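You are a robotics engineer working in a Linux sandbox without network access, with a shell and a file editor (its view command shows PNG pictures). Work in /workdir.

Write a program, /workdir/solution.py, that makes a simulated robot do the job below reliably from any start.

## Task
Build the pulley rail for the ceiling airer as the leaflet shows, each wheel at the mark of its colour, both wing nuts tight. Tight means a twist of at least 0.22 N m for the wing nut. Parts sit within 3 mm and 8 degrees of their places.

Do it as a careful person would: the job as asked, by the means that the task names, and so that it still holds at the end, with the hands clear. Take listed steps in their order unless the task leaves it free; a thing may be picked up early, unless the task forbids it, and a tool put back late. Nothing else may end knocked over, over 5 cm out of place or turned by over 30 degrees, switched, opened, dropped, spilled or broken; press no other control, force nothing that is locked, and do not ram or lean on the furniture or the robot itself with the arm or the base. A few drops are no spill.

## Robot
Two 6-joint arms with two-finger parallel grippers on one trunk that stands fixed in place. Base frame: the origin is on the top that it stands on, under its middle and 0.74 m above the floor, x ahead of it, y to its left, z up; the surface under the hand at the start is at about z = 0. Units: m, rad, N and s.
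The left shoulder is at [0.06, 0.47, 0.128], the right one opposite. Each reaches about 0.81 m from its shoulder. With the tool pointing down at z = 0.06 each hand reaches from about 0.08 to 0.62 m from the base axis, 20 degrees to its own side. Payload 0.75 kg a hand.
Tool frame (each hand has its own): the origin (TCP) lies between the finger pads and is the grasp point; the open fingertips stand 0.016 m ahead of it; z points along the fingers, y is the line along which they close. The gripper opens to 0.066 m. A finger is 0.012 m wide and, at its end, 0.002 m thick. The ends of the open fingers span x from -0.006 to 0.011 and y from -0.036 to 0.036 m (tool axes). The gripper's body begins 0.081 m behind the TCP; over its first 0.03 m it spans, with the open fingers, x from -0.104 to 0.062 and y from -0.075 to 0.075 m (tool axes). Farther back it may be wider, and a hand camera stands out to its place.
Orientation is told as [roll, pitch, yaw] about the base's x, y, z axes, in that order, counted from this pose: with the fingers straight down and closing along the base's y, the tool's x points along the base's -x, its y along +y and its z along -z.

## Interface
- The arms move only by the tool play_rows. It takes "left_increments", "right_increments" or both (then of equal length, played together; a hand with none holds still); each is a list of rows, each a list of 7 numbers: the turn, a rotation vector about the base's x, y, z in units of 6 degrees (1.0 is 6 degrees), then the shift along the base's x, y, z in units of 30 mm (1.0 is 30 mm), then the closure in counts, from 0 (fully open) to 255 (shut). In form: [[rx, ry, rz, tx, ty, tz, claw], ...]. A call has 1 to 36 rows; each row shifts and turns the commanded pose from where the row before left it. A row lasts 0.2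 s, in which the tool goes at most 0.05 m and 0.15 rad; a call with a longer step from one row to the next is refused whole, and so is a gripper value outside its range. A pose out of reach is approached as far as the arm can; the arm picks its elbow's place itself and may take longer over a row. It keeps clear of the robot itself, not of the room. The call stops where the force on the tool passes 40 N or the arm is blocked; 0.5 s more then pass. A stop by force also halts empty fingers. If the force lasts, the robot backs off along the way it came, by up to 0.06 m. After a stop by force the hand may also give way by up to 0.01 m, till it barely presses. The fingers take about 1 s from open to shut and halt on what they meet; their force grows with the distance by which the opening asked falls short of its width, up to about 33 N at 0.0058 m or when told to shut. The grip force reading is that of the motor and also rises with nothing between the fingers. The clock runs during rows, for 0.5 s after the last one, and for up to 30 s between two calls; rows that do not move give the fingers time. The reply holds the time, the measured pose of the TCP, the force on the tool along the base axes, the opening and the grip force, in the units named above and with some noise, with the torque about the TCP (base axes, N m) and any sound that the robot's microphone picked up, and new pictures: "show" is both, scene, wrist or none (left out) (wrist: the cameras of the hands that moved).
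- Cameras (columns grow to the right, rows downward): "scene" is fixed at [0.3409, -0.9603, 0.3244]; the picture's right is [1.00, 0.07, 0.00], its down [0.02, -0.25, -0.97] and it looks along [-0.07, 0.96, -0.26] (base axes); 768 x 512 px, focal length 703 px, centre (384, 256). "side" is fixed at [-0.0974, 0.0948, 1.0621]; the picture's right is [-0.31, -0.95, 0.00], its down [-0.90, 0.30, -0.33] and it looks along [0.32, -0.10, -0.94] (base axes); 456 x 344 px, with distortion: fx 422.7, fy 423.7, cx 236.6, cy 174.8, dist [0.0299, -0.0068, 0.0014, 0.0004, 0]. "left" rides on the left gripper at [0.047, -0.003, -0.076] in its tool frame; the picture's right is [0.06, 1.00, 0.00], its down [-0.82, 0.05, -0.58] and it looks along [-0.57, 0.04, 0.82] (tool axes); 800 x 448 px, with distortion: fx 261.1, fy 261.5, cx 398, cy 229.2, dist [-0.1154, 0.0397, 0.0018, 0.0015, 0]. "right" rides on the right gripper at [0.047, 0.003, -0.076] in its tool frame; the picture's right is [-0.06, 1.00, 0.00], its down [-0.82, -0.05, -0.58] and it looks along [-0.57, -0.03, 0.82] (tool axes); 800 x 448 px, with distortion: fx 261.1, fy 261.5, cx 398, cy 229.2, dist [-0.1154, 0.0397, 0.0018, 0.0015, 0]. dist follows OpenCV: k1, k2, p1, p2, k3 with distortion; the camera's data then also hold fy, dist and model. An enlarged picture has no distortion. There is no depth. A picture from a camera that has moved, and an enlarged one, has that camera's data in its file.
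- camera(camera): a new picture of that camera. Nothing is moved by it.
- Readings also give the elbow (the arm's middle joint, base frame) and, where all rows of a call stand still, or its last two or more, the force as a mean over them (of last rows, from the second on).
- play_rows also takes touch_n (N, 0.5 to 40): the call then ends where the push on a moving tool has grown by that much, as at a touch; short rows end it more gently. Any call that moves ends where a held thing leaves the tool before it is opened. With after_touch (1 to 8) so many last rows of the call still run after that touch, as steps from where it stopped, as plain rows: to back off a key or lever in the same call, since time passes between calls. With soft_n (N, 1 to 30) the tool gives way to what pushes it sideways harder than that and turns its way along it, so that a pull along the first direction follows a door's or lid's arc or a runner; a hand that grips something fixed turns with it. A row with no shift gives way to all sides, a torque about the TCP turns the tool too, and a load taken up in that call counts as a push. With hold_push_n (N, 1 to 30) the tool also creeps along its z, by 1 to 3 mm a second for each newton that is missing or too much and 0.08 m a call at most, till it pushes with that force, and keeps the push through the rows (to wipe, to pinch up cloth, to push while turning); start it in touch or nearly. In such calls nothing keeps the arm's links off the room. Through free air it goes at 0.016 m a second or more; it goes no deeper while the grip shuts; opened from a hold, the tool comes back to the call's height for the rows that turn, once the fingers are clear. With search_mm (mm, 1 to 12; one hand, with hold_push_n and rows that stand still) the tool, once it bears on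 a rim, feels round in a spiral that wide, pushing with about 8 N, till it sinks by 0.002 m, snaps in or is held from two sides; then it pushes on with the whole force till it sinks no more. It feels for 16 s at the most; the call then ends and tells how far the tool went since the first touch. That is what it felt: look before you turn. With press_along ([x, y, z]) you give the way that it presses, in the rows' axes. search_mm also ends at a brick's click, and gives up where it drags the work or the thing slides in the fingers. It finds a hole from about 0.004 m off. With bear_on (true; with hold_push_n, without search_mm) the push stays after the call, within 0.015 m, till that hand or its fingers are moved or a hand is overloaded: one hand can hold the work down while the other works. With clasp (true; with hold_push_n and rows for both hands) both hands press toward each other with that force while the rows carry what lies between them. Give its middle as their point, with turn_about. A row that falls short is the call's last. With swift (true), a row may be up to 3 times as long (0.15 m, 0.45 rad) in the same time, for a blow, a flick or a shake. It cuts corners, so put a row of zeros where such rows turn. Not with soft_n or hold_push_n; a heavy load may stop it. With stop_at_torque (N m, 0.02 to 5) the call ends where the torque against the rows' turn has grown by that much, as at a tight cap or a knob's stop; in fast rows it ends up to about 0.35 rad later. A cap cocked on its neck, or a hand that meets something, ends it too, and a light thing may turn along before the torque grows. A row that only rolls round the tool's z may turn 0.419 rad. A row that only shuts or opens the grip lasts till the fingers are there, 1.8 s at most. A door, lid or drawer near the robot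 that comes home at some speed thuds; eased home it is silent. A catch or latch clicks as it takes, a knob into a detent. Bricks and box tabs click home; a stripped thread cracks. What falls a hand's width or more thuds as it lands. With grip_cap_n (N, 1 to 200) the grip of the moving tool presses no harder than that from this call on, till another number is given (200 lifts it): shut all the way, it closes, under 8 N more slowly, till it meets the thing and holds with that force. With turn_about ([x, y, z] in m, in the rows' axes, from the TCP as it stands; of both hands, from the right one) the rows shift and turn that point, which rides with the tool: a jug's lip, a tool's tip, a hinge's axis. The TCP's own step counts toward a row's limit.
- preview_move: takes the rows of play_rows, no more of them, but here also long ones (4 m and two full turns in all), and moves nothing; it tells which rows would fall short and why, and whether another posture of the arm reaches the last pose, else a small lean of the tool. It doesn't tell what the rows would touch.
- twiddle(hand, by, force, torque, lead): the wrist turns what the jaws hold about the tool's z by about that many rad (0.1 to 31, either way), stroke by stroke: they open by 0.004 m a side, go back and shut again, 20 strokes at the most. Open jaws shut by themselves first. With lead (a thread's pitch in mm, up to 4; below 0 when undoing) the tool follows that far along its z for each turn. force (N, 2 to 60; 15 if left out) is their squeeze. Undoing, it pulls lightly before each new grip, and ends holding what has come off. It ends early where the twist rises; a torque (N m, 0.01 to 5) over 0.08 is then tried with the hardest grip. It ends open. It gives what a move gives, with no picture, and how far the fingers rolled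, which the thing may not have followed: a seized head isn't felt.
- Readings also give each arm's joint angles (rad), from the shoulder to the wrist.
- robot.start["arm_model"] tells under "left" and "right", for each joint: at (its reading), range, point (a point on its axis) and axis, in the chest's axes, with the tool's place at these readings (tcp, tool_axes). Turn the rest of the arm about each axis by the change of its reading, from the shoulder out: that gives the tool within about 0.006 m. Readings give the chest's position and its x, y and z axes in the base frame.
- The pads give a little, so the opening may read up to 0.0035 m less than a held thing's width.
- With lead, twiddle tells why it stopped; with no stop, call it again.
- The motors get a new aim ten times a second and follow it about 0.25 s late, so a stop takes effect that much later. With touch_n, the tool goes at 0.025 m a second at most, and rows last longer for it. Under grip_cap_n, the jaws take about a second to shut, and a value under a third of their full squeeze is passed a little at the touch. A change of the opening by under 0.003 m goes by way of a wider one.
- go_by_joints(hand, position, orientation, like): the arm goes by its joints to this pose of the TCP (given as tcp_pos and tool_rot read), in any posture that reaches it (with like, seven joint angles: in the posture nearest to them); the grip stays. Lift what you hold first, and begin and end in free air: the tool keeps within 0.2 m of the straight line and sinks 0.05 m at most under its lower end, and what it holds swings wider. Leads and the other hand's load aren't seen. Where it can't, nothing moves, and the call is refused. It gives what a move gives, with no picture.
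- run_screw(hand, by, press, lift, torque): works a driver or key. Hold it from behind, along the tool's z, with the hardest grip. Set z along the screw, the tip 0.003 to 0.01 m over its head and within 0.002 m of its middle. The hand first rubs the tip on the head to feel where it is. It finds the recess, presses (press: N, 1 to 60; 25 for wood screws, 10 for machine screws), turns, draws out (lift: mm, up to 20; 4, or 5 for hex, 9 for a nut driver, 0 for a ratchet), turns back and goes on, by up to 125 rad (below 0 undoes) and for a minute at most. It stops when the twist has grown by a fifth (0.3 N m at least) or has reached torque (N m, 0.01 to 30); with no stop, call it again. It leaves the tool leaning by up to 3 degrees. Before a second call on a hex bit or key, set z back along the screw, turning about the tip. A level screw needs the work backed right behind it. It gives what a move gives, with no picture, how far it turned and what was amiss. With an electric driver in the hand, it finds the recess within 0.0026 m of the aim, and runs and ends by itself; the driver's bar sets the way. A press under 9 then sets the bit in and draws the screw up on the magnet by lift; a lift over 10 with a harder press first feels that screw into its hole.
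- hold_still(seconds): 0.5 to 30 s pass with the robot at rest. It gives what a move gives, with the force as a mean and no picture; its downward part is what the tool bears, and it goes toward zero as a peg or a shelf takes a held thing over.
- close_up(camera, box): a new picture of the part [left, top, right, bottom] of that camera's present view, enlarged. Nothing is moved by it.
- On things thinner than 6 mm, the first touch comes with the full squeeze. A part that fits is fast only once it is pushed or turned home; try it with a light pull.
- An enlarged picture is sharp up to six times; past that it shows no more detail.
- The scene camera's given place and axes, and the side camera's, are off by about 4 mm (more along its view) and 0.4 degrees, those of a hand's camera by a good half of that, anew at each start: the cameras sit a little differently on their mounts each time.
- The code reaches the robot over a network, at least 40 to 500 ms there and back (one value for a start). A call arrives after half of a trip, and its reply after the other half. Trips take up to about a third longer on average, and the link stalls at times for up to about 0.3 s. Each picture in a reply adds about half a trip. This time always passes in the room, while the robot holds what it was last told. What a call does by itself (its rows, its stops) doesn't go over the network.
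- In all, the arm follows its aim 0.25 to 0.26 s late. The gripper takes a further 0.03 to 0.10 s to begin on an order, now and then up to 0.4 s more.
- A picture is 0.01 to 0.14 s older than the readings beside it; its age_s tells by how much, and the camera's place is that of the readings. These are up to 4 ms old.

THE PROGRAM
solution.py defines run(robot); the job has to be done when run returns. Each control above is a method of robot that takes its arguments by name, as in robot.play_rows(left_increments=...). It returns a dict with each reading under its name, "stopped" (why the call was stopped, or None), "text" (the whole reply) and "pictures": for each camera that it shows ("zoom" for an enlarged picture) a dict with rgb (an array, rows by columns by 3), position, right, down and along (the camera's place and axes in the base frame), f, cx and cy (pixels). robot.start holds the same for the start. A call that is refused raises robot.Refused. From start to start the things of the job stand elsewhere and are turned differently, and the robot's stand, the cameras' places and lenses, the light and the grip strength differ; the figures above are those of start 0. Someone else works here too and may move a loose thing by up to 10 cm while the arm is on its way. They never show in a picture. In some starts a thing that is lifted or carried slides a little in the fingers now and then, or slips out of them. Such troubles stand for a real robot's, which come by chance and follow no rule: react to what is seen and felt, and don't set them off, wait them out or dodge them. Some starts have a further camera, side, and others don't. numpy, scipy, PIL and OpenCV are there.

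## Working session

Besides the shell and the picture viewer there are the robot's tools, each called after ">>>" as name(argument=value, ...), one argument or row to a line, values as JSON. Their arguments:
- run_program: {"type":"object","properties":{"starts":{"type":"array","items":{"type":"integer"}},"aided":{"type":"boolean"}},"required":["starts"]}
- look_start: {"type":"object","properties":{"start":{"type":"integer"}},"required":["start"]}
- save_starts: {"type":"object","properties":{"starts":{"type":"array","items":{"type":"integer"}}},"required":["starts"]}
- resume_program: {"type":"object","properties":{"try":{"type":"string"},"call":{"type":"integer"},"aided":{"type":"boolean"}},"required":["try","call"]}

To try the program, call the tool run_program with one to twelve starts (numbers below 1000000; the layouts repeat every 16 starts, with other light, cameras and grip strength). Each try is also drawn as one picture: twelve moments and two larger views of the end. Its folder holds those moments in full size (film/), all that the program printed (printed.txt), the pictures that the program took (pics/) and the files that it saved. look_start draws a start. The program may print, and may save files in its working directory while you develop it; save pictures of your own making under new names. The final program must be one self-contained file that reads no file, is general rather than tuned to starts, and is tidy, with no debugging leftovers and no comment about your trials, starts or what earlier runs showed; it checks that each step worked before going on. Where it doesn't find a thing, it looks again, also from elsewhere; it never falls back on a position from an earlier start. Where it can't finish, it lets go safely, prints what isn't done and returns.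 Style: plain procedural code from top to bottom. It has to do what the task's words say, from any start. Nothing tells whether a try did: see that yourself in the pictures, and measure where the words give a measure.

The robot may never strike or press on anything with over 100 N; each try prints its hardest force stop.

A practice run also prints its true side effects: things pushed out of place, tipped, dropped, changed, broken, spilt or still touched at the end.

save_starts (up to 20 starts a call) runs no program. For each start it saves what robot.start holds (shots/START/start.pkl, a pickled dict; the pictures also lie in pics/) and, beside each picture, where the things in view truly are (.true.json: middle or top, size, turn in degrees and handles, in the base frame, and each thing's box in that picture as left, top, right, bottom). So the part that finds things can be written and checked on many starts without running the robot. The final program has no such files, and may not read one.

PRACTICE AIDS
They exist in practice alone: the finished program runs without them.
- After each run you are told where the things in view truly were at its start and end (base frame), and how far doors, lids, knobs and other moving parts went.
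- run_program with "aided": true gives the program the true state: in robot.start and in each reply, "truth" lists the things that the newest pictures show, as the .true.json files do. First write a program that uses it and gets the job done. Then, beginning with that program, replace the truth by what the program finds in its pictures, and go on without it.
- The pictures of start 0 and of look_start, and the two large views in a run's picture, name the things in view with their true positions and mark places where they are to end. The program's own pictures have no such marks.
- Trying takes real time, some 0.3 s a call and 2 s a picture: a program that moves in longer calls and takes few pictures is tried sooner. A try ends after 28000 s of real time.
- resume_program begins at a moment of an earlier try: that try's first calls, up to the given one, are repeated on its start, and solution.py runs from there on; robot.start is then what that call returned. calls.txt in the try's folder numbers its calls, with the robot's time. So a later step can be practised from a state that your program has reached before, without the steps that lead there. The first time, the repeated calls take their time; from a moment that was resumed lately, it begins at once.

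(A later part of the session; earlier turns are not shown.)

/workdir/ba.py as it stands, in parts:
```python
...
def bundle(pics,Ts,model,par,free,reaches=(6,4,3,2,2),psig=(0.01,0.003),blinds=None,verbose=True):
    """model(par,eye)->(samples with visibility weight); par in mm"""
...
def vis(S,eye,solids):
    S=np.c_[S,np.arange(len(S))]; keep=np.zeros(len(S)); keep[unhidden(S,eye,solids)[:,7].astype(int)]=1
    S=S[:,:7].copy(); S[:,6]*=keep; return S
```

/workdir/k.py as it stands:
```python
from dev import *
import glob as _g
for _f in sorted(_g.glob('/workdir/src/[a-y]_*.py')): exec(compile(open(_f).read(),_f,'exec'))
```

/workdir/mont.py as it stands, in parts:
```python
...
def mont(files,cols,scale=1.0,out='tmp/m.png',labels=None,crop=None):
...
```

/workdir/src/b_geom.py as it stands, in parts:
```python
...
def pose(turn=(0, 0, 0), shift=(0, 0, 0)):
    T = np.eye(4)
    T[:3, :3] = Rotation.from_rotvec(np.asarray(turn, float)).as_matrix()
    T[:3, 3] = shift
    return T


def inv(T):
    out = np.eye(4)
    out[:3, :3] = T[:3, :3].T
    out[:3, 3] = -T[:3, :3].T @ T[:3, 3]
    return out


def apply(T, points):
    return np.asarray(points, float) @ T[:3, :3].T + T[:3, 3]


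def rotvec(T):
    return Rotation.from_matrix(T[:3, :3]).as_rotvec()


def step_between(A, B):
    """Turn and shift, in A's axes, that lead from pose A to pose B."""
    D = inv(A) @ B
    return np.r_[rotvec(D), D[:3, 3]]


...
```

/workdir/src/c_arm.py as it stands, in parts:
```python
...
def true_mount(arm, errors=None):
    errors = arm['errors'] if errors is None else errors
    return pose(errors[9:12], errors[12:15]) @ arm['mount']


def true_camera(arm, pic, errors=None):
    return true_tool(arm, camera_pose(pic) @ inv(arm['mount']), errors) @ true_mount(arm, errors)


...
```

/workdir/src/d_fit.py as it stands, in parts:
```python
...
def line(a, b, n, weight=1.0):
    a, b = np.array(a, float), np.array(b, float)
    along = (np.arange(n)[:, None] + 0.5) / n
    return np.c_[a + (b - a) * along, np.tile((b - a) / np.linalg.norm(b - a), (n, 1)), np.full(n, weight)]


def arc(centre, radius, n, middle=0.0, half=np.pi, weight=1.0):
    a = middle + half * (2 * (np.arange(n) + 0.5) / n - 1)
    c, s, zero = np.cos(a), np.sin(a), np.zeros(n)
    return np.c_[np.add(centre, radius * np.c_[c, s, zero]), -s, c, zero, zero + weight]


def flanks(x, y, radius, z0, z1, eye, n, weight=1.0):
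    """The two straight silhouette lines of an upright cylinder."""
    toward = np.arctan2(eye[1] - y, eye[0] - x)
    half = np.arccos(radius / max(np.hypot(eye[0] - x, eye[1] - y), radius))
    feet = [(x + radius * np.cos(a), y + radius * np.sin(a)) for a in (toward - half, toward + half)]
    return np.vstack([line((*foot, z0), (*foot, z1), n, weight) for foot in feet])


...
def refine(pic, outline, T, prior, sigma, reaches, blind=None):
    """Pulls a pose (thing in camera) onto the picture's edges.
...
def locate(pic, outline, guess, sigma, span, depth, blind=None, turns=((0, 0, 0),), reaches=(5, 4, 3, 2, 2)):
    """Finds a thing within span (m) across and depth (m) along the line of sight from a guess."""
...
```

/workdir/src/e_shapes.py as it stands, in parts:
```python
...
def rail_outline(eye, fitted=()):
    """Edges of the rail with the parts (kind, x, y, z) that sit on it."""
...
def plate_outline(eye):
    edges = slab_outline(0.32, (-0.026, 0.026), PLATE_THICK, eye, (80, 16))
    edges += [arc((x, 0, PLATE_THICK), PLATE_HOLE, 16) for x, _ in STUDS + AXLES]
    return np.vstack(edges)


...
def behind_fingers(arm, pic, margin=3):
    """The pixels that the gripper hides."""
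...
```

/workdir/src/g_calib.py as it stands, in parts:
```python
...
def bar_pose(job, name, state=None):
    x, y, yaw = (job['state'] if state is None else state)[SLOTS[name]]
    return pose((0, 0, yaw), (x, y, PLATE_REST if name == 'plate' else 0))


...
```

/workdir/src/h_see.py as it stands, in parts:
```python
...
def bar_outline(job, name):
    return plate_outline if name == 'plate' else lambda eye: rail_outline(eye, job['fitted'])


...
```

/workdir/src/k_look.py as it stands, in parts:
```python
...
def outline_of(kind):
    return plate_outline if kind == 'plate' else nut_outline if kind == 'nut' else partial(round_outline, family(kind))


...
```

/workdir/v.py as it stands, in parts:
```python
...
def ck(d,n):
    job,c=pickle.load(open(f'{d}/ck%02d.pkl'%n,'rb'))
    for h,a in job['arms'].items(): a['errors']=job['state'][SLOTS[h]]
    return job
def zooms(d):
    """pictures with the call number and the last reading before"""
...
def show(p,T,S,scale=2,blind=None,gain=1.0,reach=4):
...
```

View /workdir/tmp/m.png

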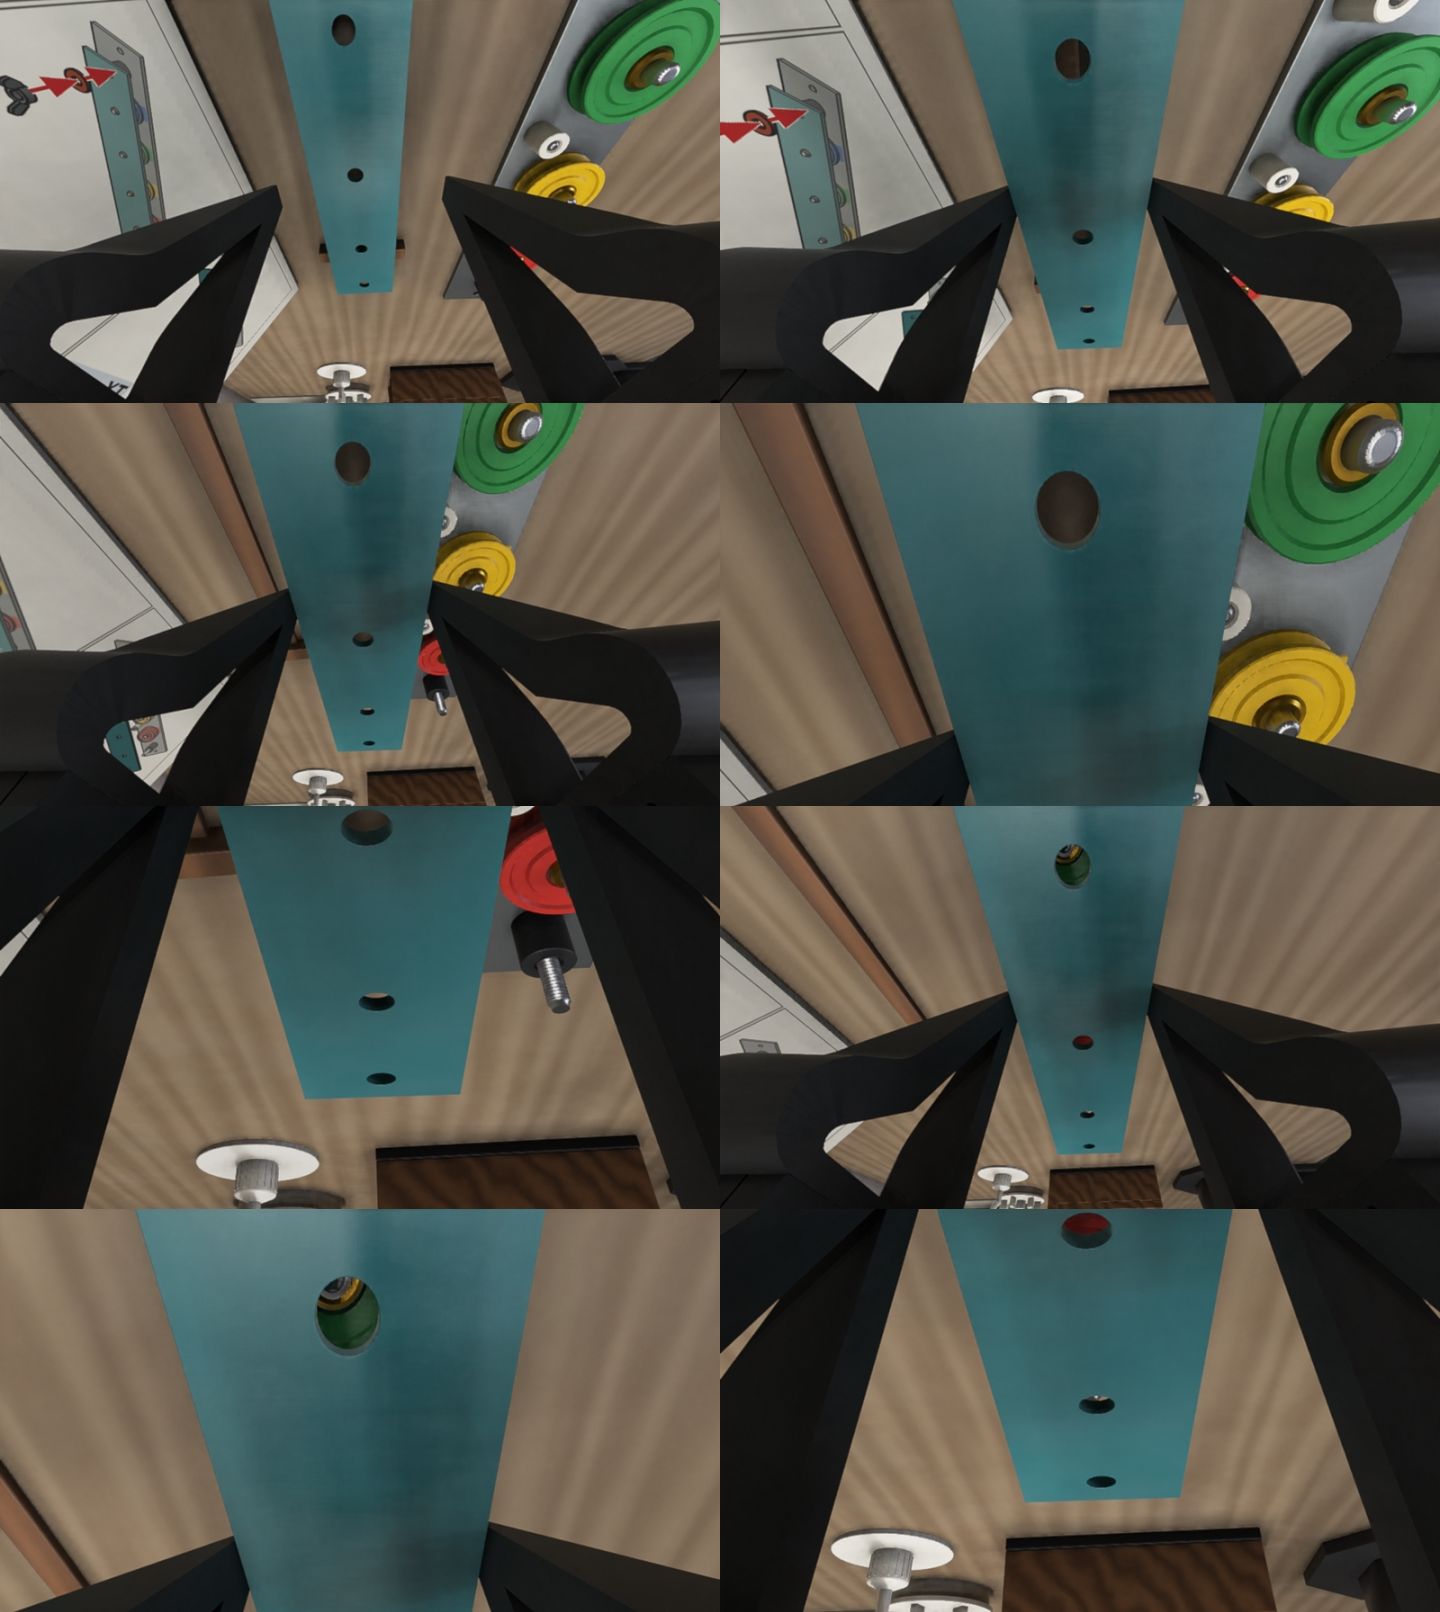

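```bash
cd /workdir && cat > t23.py <<'E'
from v import *
out=pickle.load(open('runs/015_start4/P.pkl','rb')); job=ck('runs/015_start4',14); arm=job['arms']['right']; mount=true_mount(arm)
hold=arm['holds']['pose']; ims=[]
rail=bar_pose(job,'rail'); print(rail[:3,3],np.degrees(job['state'][32]))
for i,p in enumerate(out[1:],1):
    load=p['load']; p['load']=None
    T,sh,inf=locate(p,plate_outline,inv(mount)@hold,[.03,.15,.03]+[.005]*3,0.006,0.005,behind_fingers(arm,p),[(0,a,0) for a in np.arange(-.1,.11,.025)])
    W=p['cam']@T
    print(i,p['name'],round(sh,2),(step_between(hold,mount@T)*([57.3]*3+[1e3]*3)).round(2),'sd',(np.sqrt(np.diag(np.linalg.inv(inf)))*([57.3]*3+[1e3]*3)).round(2),W[:3,3]*1e3,np.degrees(rotvec(W)).round(2))
    if i in(3,4,5,6,7,8):
        p['load']=load
        g=inv(p['cam'])@rail
        Tr,sh,inf=locate(p,bar_outline(job,'rail'),g,[.02]*3+[.005]*3,0.006,0.003,behind_fingers(arm,p))
        print('    rail',round(sh,2),(step_between(g,Tr)*([57.3]*3+[1e3]*3)).round(2),'sd',(np.sqrt(np.diag(np.linalg.pinv(inf)))*([57.3]*3+[1e3]*3)).round(2))
        if i<6: ims.append(show(p,Tr,np.vstack([rail_outline(inv(Tr)[:3,3],job['fitted'])]),1,behind_fingers(arm,p))); ims.append(show(p,T,plate_outline(inv(T)[:3,3]),1))
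mont(ims,2,0.9)
E
python3 t23.py
```

```text
[ 0.307 -0.028  0.   ] -92.34545436787539
1 gripped 0.9 [-0.15  0.17 -0.02 -0.76 -0.08  0.76] sd [0.64 0.08 0.06 0.11 0.06 0.16] [429.835 -48.476  12.512] [-0.27 -0.04 90.22]
2 lifted 0.88 [-0.16 -0.57 -0.02 -0.65 -0.08  0.4 ] sd [0.67 0.09 0.05 0.11 0.07 0.16] [425.813 -53.263  40.577] [ 0.    2.24 90.22]
3 beside 0.88 [-0.01 -0.54 -0.03 -0.7  -0.07  0.53] sd [0.65 0.09 0.06 0.1  0.06 0.17] [366.621 -29.678  56.596] [ 0.19  0.15 87.18]
    rail 0.65 [ 0.44 -0.06  0.21  0.53  0.25  0.41] sd [0.39 0.23 0.16 0.23 0.42 0.64]
4 beside 0.93 [-0.19 -0.48 -0.01 -0.76 -0.08  0.5 ] sd [0.56 0.41 0.14 0.07 0.08 0.19] [366.617 -29.754  56.45 ] [-0.01  0.08 87.2 ]
    rail 0.64 [0.6  0.41 0.27 0.33 0.37 0.54] sd [0.28 0.42 0.24 0.22 0.28 0.43]
5 beside 0.92 [-0.25 -0.6  -0.04 -0.55 -0.1   0.43] sd [0.33 0.07 0.05 0.18 0.08 0.18] [366.63  -29.659  56.267] [ 0.04 -0.04 87.16]
    rail 0.66 [-0.19 -0.22  0.28 -0.96 -0.14 -0.29] sd [0.57 0.29 0.26 1.28 0.84 1.3 ]
6 beside 0.89 [-0.18 -0.58 -0.01 -0.67 -0.09  0.45] sd [0.64 0.09 0.06 0.1  0.06 0.17] [340.049 -28.316  62.288] [ 0.5  -0.76 87.34]
    rail 0.75 [-0.04 -0.08  0.16  0.83  0.24  0.1 ] sd [1.41 1.39 0.58 1.49 1.92 4.41]
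7 beside 0.91 [-0.19 -0.44 -0.03 -0.74 -0.11  0.45] sd [0.57 0.41 0.14 0.07 0.08 0.19] [340.047 -28.407  62.173] [ 0.38 -0.64 87.32]
    rail 0.59 [0.19 0.33 0.26 0.42 0.25 0.01] sd [0.85 2.85 1.38 1.48 1.93 4.51]
8 beside 0.93 [-0.22 -0.61 -0.03 -0.55 -0.12  0.41] sd [0.33 0.06 0.05 0.17 0.08 0.18] [340.058 -28.335  62.025] [ 0.48 -0.78 87.32]
    rail 0.82 [-0.24 -0.23  0.17 -0.43  0.02 -0.39] sd [ 1.59 11.85  5.11 87.2  38.88 90.64]
9 beside 0.89 [-0.16 -0.6  -0.02 -0.65 -0.11  0.42] sd [0.66 0.09 0.05 0.1  0.06 0.16] [303.186 -27.026  60.748] [ 0.38 -0.84 87.51]
10 beside 0.94 [-0.25 -0.47 -0.05 -0.74 -0.12  0.45] sd [0.54 0.4  0.14 0.07 0.08 0.19] [303.19  -27.235  60.569] [ 0.2  -0.79 87.48]
11 beside 0.94 [-0.25 -0.63 -0.03 -0.44 -0.13  0.34] sd [0.33 0.06 0.05 0.17 0.07 0.17] [303.202 -26.957  60.349] [ 0.32 -0.89 87.5 ]
```

View /workdir/tmp/m.png

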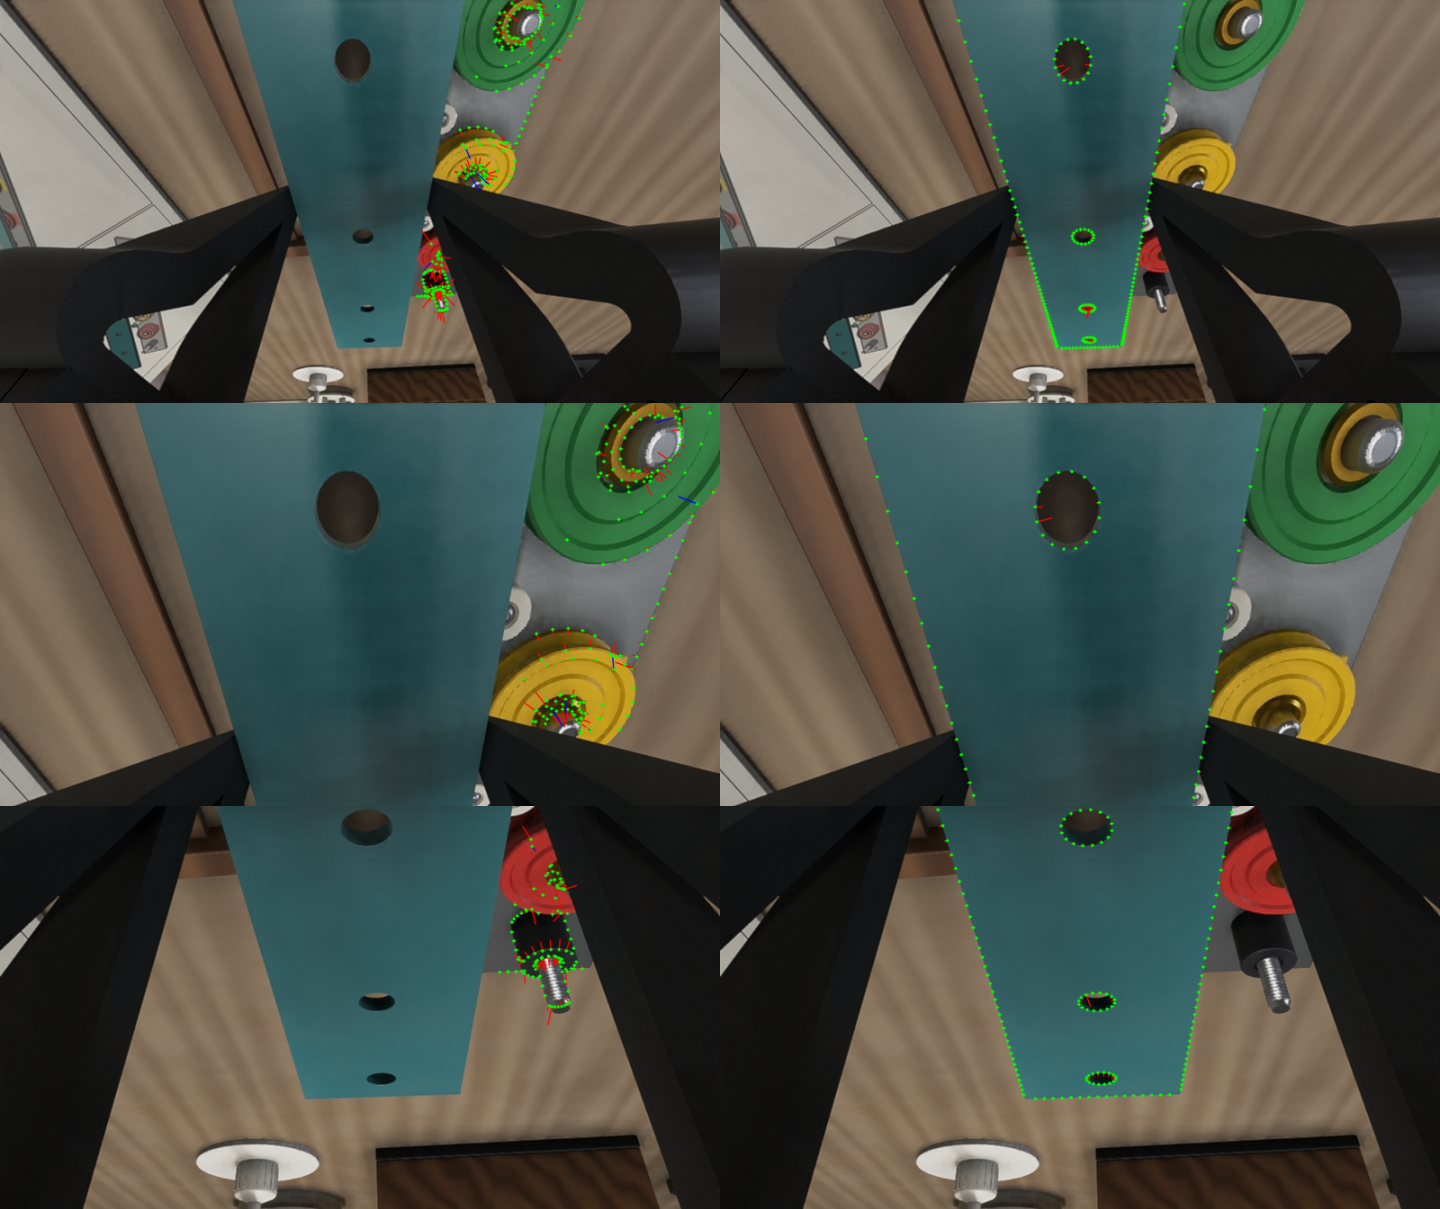

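```bash
cd /workdir && cat > t24.py <<'E'
from v import *
out,rail,plate,pt,nuts=pickle.load(open('runs/010_start1/P.pkl','rb'))
P=[p for p in out if p['name'] in('nut','washer')]; print(len(P))
mont([(255*(P[i]['rgb'][:,:,::-1]/255.)**0.7).astype(np.uint8) for i in (0,1,2,3,4,5,9,len(P)-1)],4,0.9,crop=(190,0,610,448))
for d in sorted(glob.glob('runs/0*_start*/ck00.pkl')):
    job=ck(d[:-9],0); print(d,[(t['kind'],t['place'].round(3).tolist()) for t in job['things'] if t['kind'] in('nut','washer') and t['score']>.12])
E
python3 t24.py
```

```text
11
runs/009_start1/ck00.pkl [('washer', [0.433, -0.324]), ('washer', [0.433, -0.269]), ('nut', [0.51, -0.316]), ('nut', [0.396, -0.389])]
runs/009_start4/ck00.pkl [('washer', [0.433, -0.265]), ('washer', [0.433, -0.321]), ('nut', [0.476, -0.395]), ('nut', [0.321, -0.268])]
runs/011_start1/ck00.pkl [('washer', [0.433, -0.324]), ('washer', [0.433, -0.269]), ('nut', [0.51, -0.316]), ('nut', [0.394, -0.39])]
runs/011_start4/ck00.pkl [('washer', [0.432, -0.265]), ('washer', [0.433, -0.321]), ('nut', [0.476, -0.395]), ('nut', [0.32, -0.268])]
runs/014_start1/ck00.pkl [('washer', [0.433, -0.324]), ('washer', [0.433, -0.27]), ('nut', [0.51, -0.317]), ('nut', [0.396, -0.389])]
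runs/014_start4/ck00.pkl [('washer', [0.433, -0.265]), ('washer', [0.433, -0.321]), ('nut', [0.475, -0.394]), ('nut', [0.32, -0.268])]
```

View /workdir/tmp/m.png

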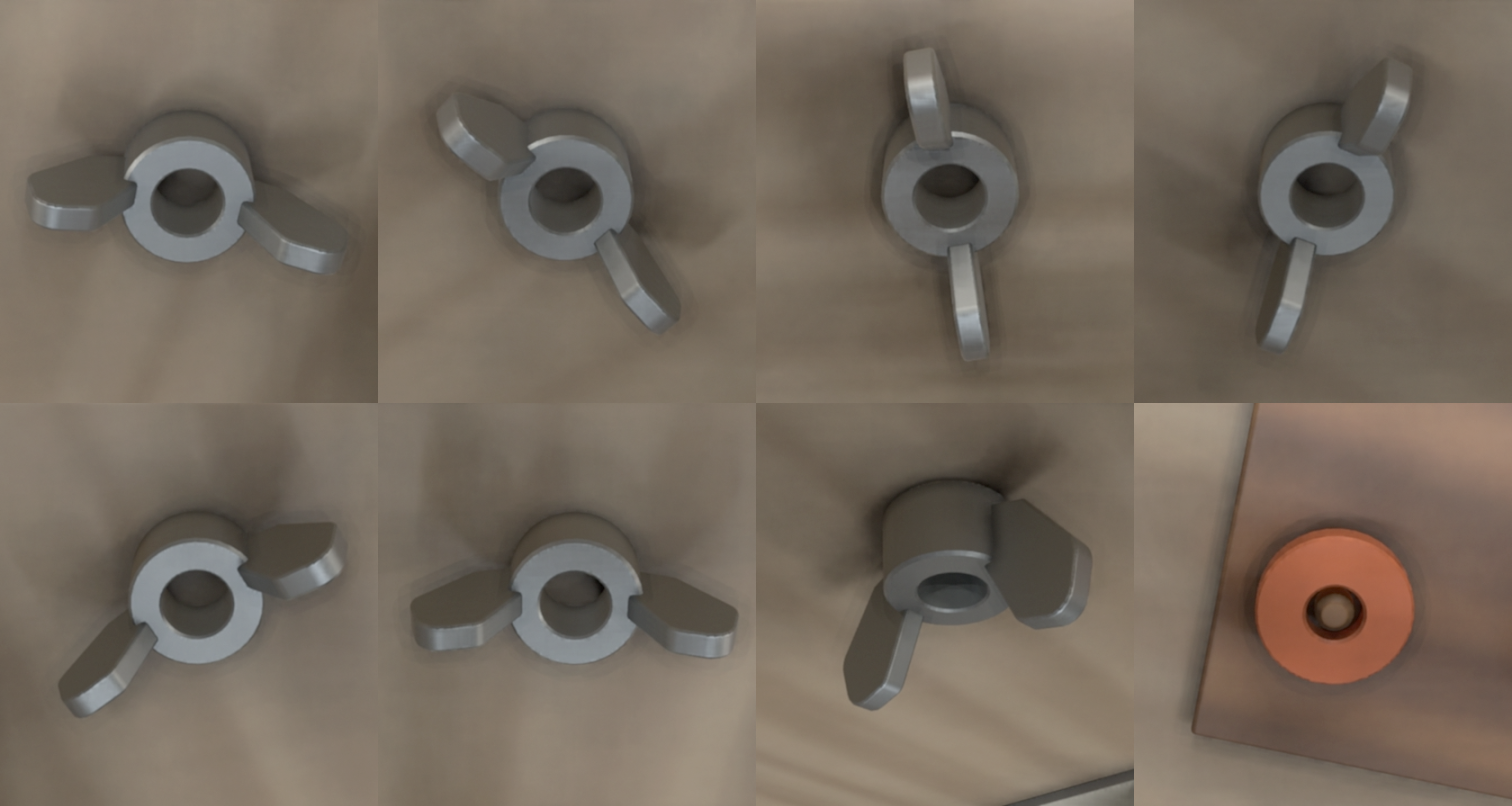

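```bash
cd /workdir && cat > t25.py <<'E'
from ba import *
out,rail,plate,pt,nuts=pickle.load(open('runs/010_start1/P.pkl','rb')); job=ck('runs/009_start1',0)
P=[p for p in out if p['name']=='nut']
def model(par,eye):
    q={k:v/1000 for k,v in par.items()}; near=np.arctan2(eye[1],eye[0]); R,H=q['R'],q['H']
    poly=np.array([(q['ax'],H),(q['bx'],q['bz']),(q['cx'],q['cz']),(q['dx'],q['dz']),(q['ex'],q['ez']),(0.008,q['fz'])])
    hub=np.vstack([arc((0,0,H),q['R2'],24,near+np.pi,np.pi/2),arc((0,0,H),q['R3'],24,near,np.pi/2),arc((0,0,H),q['r'],32),arc((0,0,.0004),R,16,near,1.25,.5)])
    flat=lambda p:((p[:,:2]-eye[:2])/(eye[2]-p[:,2:3])*100).astype(np.float32)
    E=[]
    for s in (1,-1):
        c=np.array([(s*x,y,z) for x,z in poly for y in (-q['t'],q['t'])])
        o=cv2.convexHull(flat(c),returnPoints=False)[:,0]
        hub[:,6]*=np.array([cv2.pointPolygonTest(flat(c)[o],tuple(map(float,p)),True)<-0.3 for p in flat(hub)])
        E+=[line(a,b,5 if abs(a[0]-b[0])>1e-5 else 2,0.7) for a,b in zip(c[o],np.roll(c[o],-1,0))]
    E=np.vstack(E); E[:,6]*=(np.abs(E[:,0])>R+.0005)|(E[:,2]>H+.001)
    return np.vstack([hub,vis(E,eye,[(0,0,R-.0003,0,H-.0003)])])
par=dict(R=8.3,R2=7.95,R3=7.95,H=10.4,r=4.5,t=1.6,ax=6.4,bx=10.9,bz=19,cx=16.5,cz=20.3,dx=18.3,dz=18.5,ex=19.5,ez=12.6,fz=0.5)
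Ts=[]
for p in P:
    g=inv(p['cam'])@pose((0,0,0.15),np.r_[nuts[0]['place'],0])
    T,sh,_=locate(p,lambda e:(lambda S:S[S[:,6]>0])(model(par,e)),g,[.003,.003,1,.005,.005,.0002],0.006,0.0003,None,[(0,0,a) for a in np.arange(-.6,.6,.1)]); W=p['cam']@T; Ts.append(T) 
    print(round(sh,2),W[:3,3],np.degrees(rotvec(W)))
import ba
def safe(par,eye,last={}):
    return model(par,eye)
for free in (['R','R2','R3','H','r'],list(par),list(par)):
    try: par,Ts=bundle(P,Ts,model,par,free,(5,4,3,3,2,2,2),psig=(0.005,0.0006))
    except Exception as e: print(e)
print([ ((p['cam']@T)[2,3]*1e3).round(1) for p,T in zip(P,Ts)])
print([round(refine(p,lambda e:(lambda S:S[S[:,6]>0])(model(par,e)),T,T,[.02]*3+[.005]*3,(3,2,2))[1],2) for p,T in zip(P,Ts)])
mont([show(P[i],Ts[i],(lambda S:S[S[:,6]>0])(model(par,inv(Ts[i])[:3,3])),1,None,1.5) for i in (0,1,2,3,4,5,7,9)],4,0.9,crop=(190,0,610,448))
E
python3 t25.py
```

```text
0.66 [ 0.509 -0.315  0.   ] [-0.046  0.011  7.07 ]
0.69 [ 0.509 -0.315 -0.   ] [-0.017  0.023  7.096]
0.61 [ 0.509 -0.316  0.   ] [0.081 0.008 7.431]
0.67 [ 0.509 -0.316  0.   ] [ 0.013 -0.01   7.282]
0.73 [ 0.51  -0.317  0.   ] [0.085 0.005 7.591]
0.67 [ 0.51  -0.316  0.   ] [0.093 0.029 6.853]
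0.71 [ 0.51  -0.316  0.   ] [0.086 0.037 7.031]
0.76 [ 0.51  -0.316  0.   ] [0.033 0.006 7.441]
0.48 [ 0.506 -0.314 -0.   ] [0.062 0.114 6.494]
0.48 [ 0.507 -0.32  -0.   ] [-0.089  0.096  8.757]
{'R': (8.17, 0.04), 'R2': (7.94, 0.02), 'R3': (7.96, 0.02), 'H': (10.57, 0.05), 'r': (4.53, 0.01)} med 0.35
{'R': (8.28, 0.06), 'R2': (7.95, 0.02), 'R3': (7.98, 0.02), 'H': (10.32, 0.09), 'r': (4.54, 0.01), 't': (1.5, 0.02), 'ax': (6.56, 0.13), 'bx': (11.08, 0.12), 'bz': (19.05, 0.15), 'cx': (16.7, 0.14), 'cz': (19.97, 0.14), 'dx': (18.32, 0.08), 'dz': (18.46, 0.17), 'ex': (19.44, 0.05), 'ez': (13.25, 0.15), 'fz': (-1.59, 0.27)} med 0.29
{'R': (8.3, 0.06), 'R2': (7.95, 0.02), 'R3': (7.99, 0.02), 'H': (10.3, 0.09), 'r': (4.54, 0.01), 't': (1.48, 0.02), 'ax': (6.56, 0.13), 'bx': (11.04, 0.12), 'bz': (18.99, 0.15), 'cx': (16.76, 0.13), 'cz': (19.98, 0.14), 'dx': (18.31, 0.08), 'dz': (18.44, 0.17), 'ex': (19.45, 0.05), 'ez': (13.23, 0.15), 'fz': (-1.84, 0.31)} med 0.27
[np.float64(0.3), np.float64(-0.1), np.float64(-0.2), np.float64(-0.0), np.float64(0.2), np.float64(0.4), np.float64(0.3), np.float64(0.4), np.float64(-0.6), np.float64(-0.6)]
[np.float64(0.75), np.float64(0.76), np.float64(0.63), np.float64(0.78), np.float64(0.81), np.float64(0.79), np.float64(0.83), np.float64(0.83), np.float64(0.78), np.float64(0.77)]
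```

View /workdir/tmp/m.png

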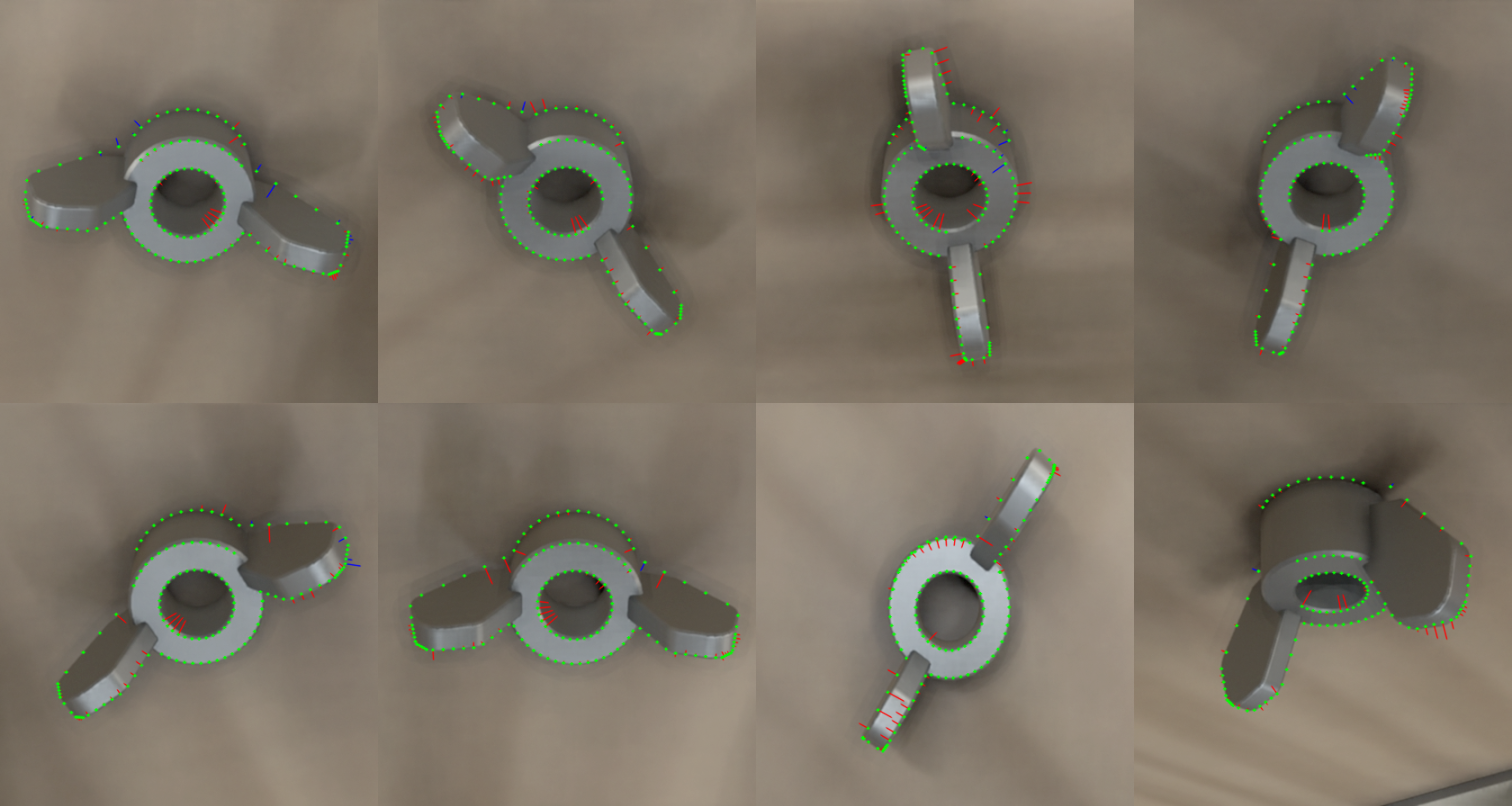

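```bash
cd /workdir && cat > t26.py <<'E'
from ba import *
sets={'roller':[], 'bush':[], 'spacer':[], 'wheel':[]}
for d,steps in (('runs/014_start4',13),('runs/014_start1',4)):
    Z=zooms(d); calls=[pickle.load(open(f'{d}/ck%02d.pkl'%n,'rb'))[1] for n in range(steps+1)]
    for n in range(steps):
        job=ck(d,n+1); kind,x,y,z=job['fitted'][-1]; zs=[p for p in Z if calls[n]<p['call']<=calls[n+1]]
        gone=[t for t in ck(d,n)['things'] if not any(np.allclose(t['place'],u['place']) for u in job['things'])][0]
        for p,pl in ((zs[0],np.r_[gone['place'],0]),(zs[-1],apply(bar_pose(job,'rail'),(x,y,z)))):
            arm=job['arms'][p['hand']]; cam=true_camera(arm,p); p['blind']=behind_fingers(arm,p)
            T,sh,_=locate(p,outline_of(kind),inv(cam)@pose(shift=pl),[.002,.002,3,.01,.01,.0002],0.01,0.0002,p['blind'],reaches=(7,6,5,4))
            W=cam@T; e=cam[:3,3]; W[:3,3]=e+(W[:3,3]-e)*(pl[2]-e[2])/(W[2,3]-e[2])
            sets[kind].append((p,inv(cam)@W))
def rmodel(par,eye):
    q={k:v/1000 for k,v in par.items()}; near=np.arctan2(eye[1],eye[0]); far=near+np.pi; R,H=q['R'],q['H']
    return np.vstack([arc((0,0,H-.0004),R,26,far,1.45),arc((0,0,.0004),q['R0'],24,near,1.25),arc((0,0,H),q['Rn'],16,near,1.2,.4),arc((0,0,H-.0008),q['b'],24,weight=.5),arc((0,0,H),q['c'],24,weight=.4),flanks(0,0,q['Rf'],.001,H-.001,eye,8)])
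def bmodel(par,eye):
    q={k:v/1000 for k,v in par.items()}; near=np.arctan2(eye[1],eye[0]); far=near+np.pi; R,H=q['R'],q['H']
    return np.vstack([arc((0,0,H-.001),R,20,far,1.0),arc((0,0,.0004),q['F'],28,near,1.5),flanks(0,0,q['Rf'],.008,H-.001,eye,5,.6),arc((0,0,H-.001),q['Rn'],12,near,1.2,.6),arc((0,0,H),q['c'],24,weight=.3),arc((0,0,H),q['b'],32,weight=.6),arc((0,0,.002),q['R0'],12,near,1.2,.6)])
ims=[]
for kind,model,par in (('roller',rmodel,dict(R=7,H=17,R0=7,Rn=6.6,b=2.85,c=3.65,Rf=7)),('spacer',rmodel,dict(R=10,H=18,R0=10,Rn=9.6,b=4.35,c=5.15,Rf=10)),('bush',bmodel,dict(R=7,H=18,F=11,Rf=7,Rn=7,c=6,b=4.3,R0=7))):
    P,Ts=zip(*sets[kind]); par,Ts=bundle(P,Ts,model,par,list(par),(5,4,3,3,2,2),psig=(0.002,0.00015),blinds=[p['blind'] for p in P])
    ims+=[show(P[i],Ts[i],model(par,inv(Ts[i])[:3,3]),2,None,1.3)[148:748,500:1100] for i in (0,1,2,3)]
mont(ims,4,0.6)
E
python3 t26.py
```

```text
{'R': (6.72, 0.02), 'H': (17.08, 0.12), 'R0': (6.7, 0.03), 'Rn': (6.84, 0.02), 'b': (2.74, 0.02), 'c': (3.54, 0.02), 'Rf': (6.76, 0.02)} med 0.32
{'R': (9.96, 0.02), 'H': (18.14, 0.12), 'R0': (9.98, 0.03), 'Rn': (9.6, 0.03), 'b': (4.4, 0.02), 'c': (5.17, 0.02), 'Rf': (9.95, 0.02)} med 0.28
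{'R': (6.93, 0.03), 'H': (17.78, 0.13), 'F': (10.92, 0.03), 'Rf': (6.96, 0.03), 'Rn': (6.96, 0.03), 'c': (5.98, 0.02), 'b': (4.25, 0.02), 'R0': (6.97, 0.03)} med 0.27
```

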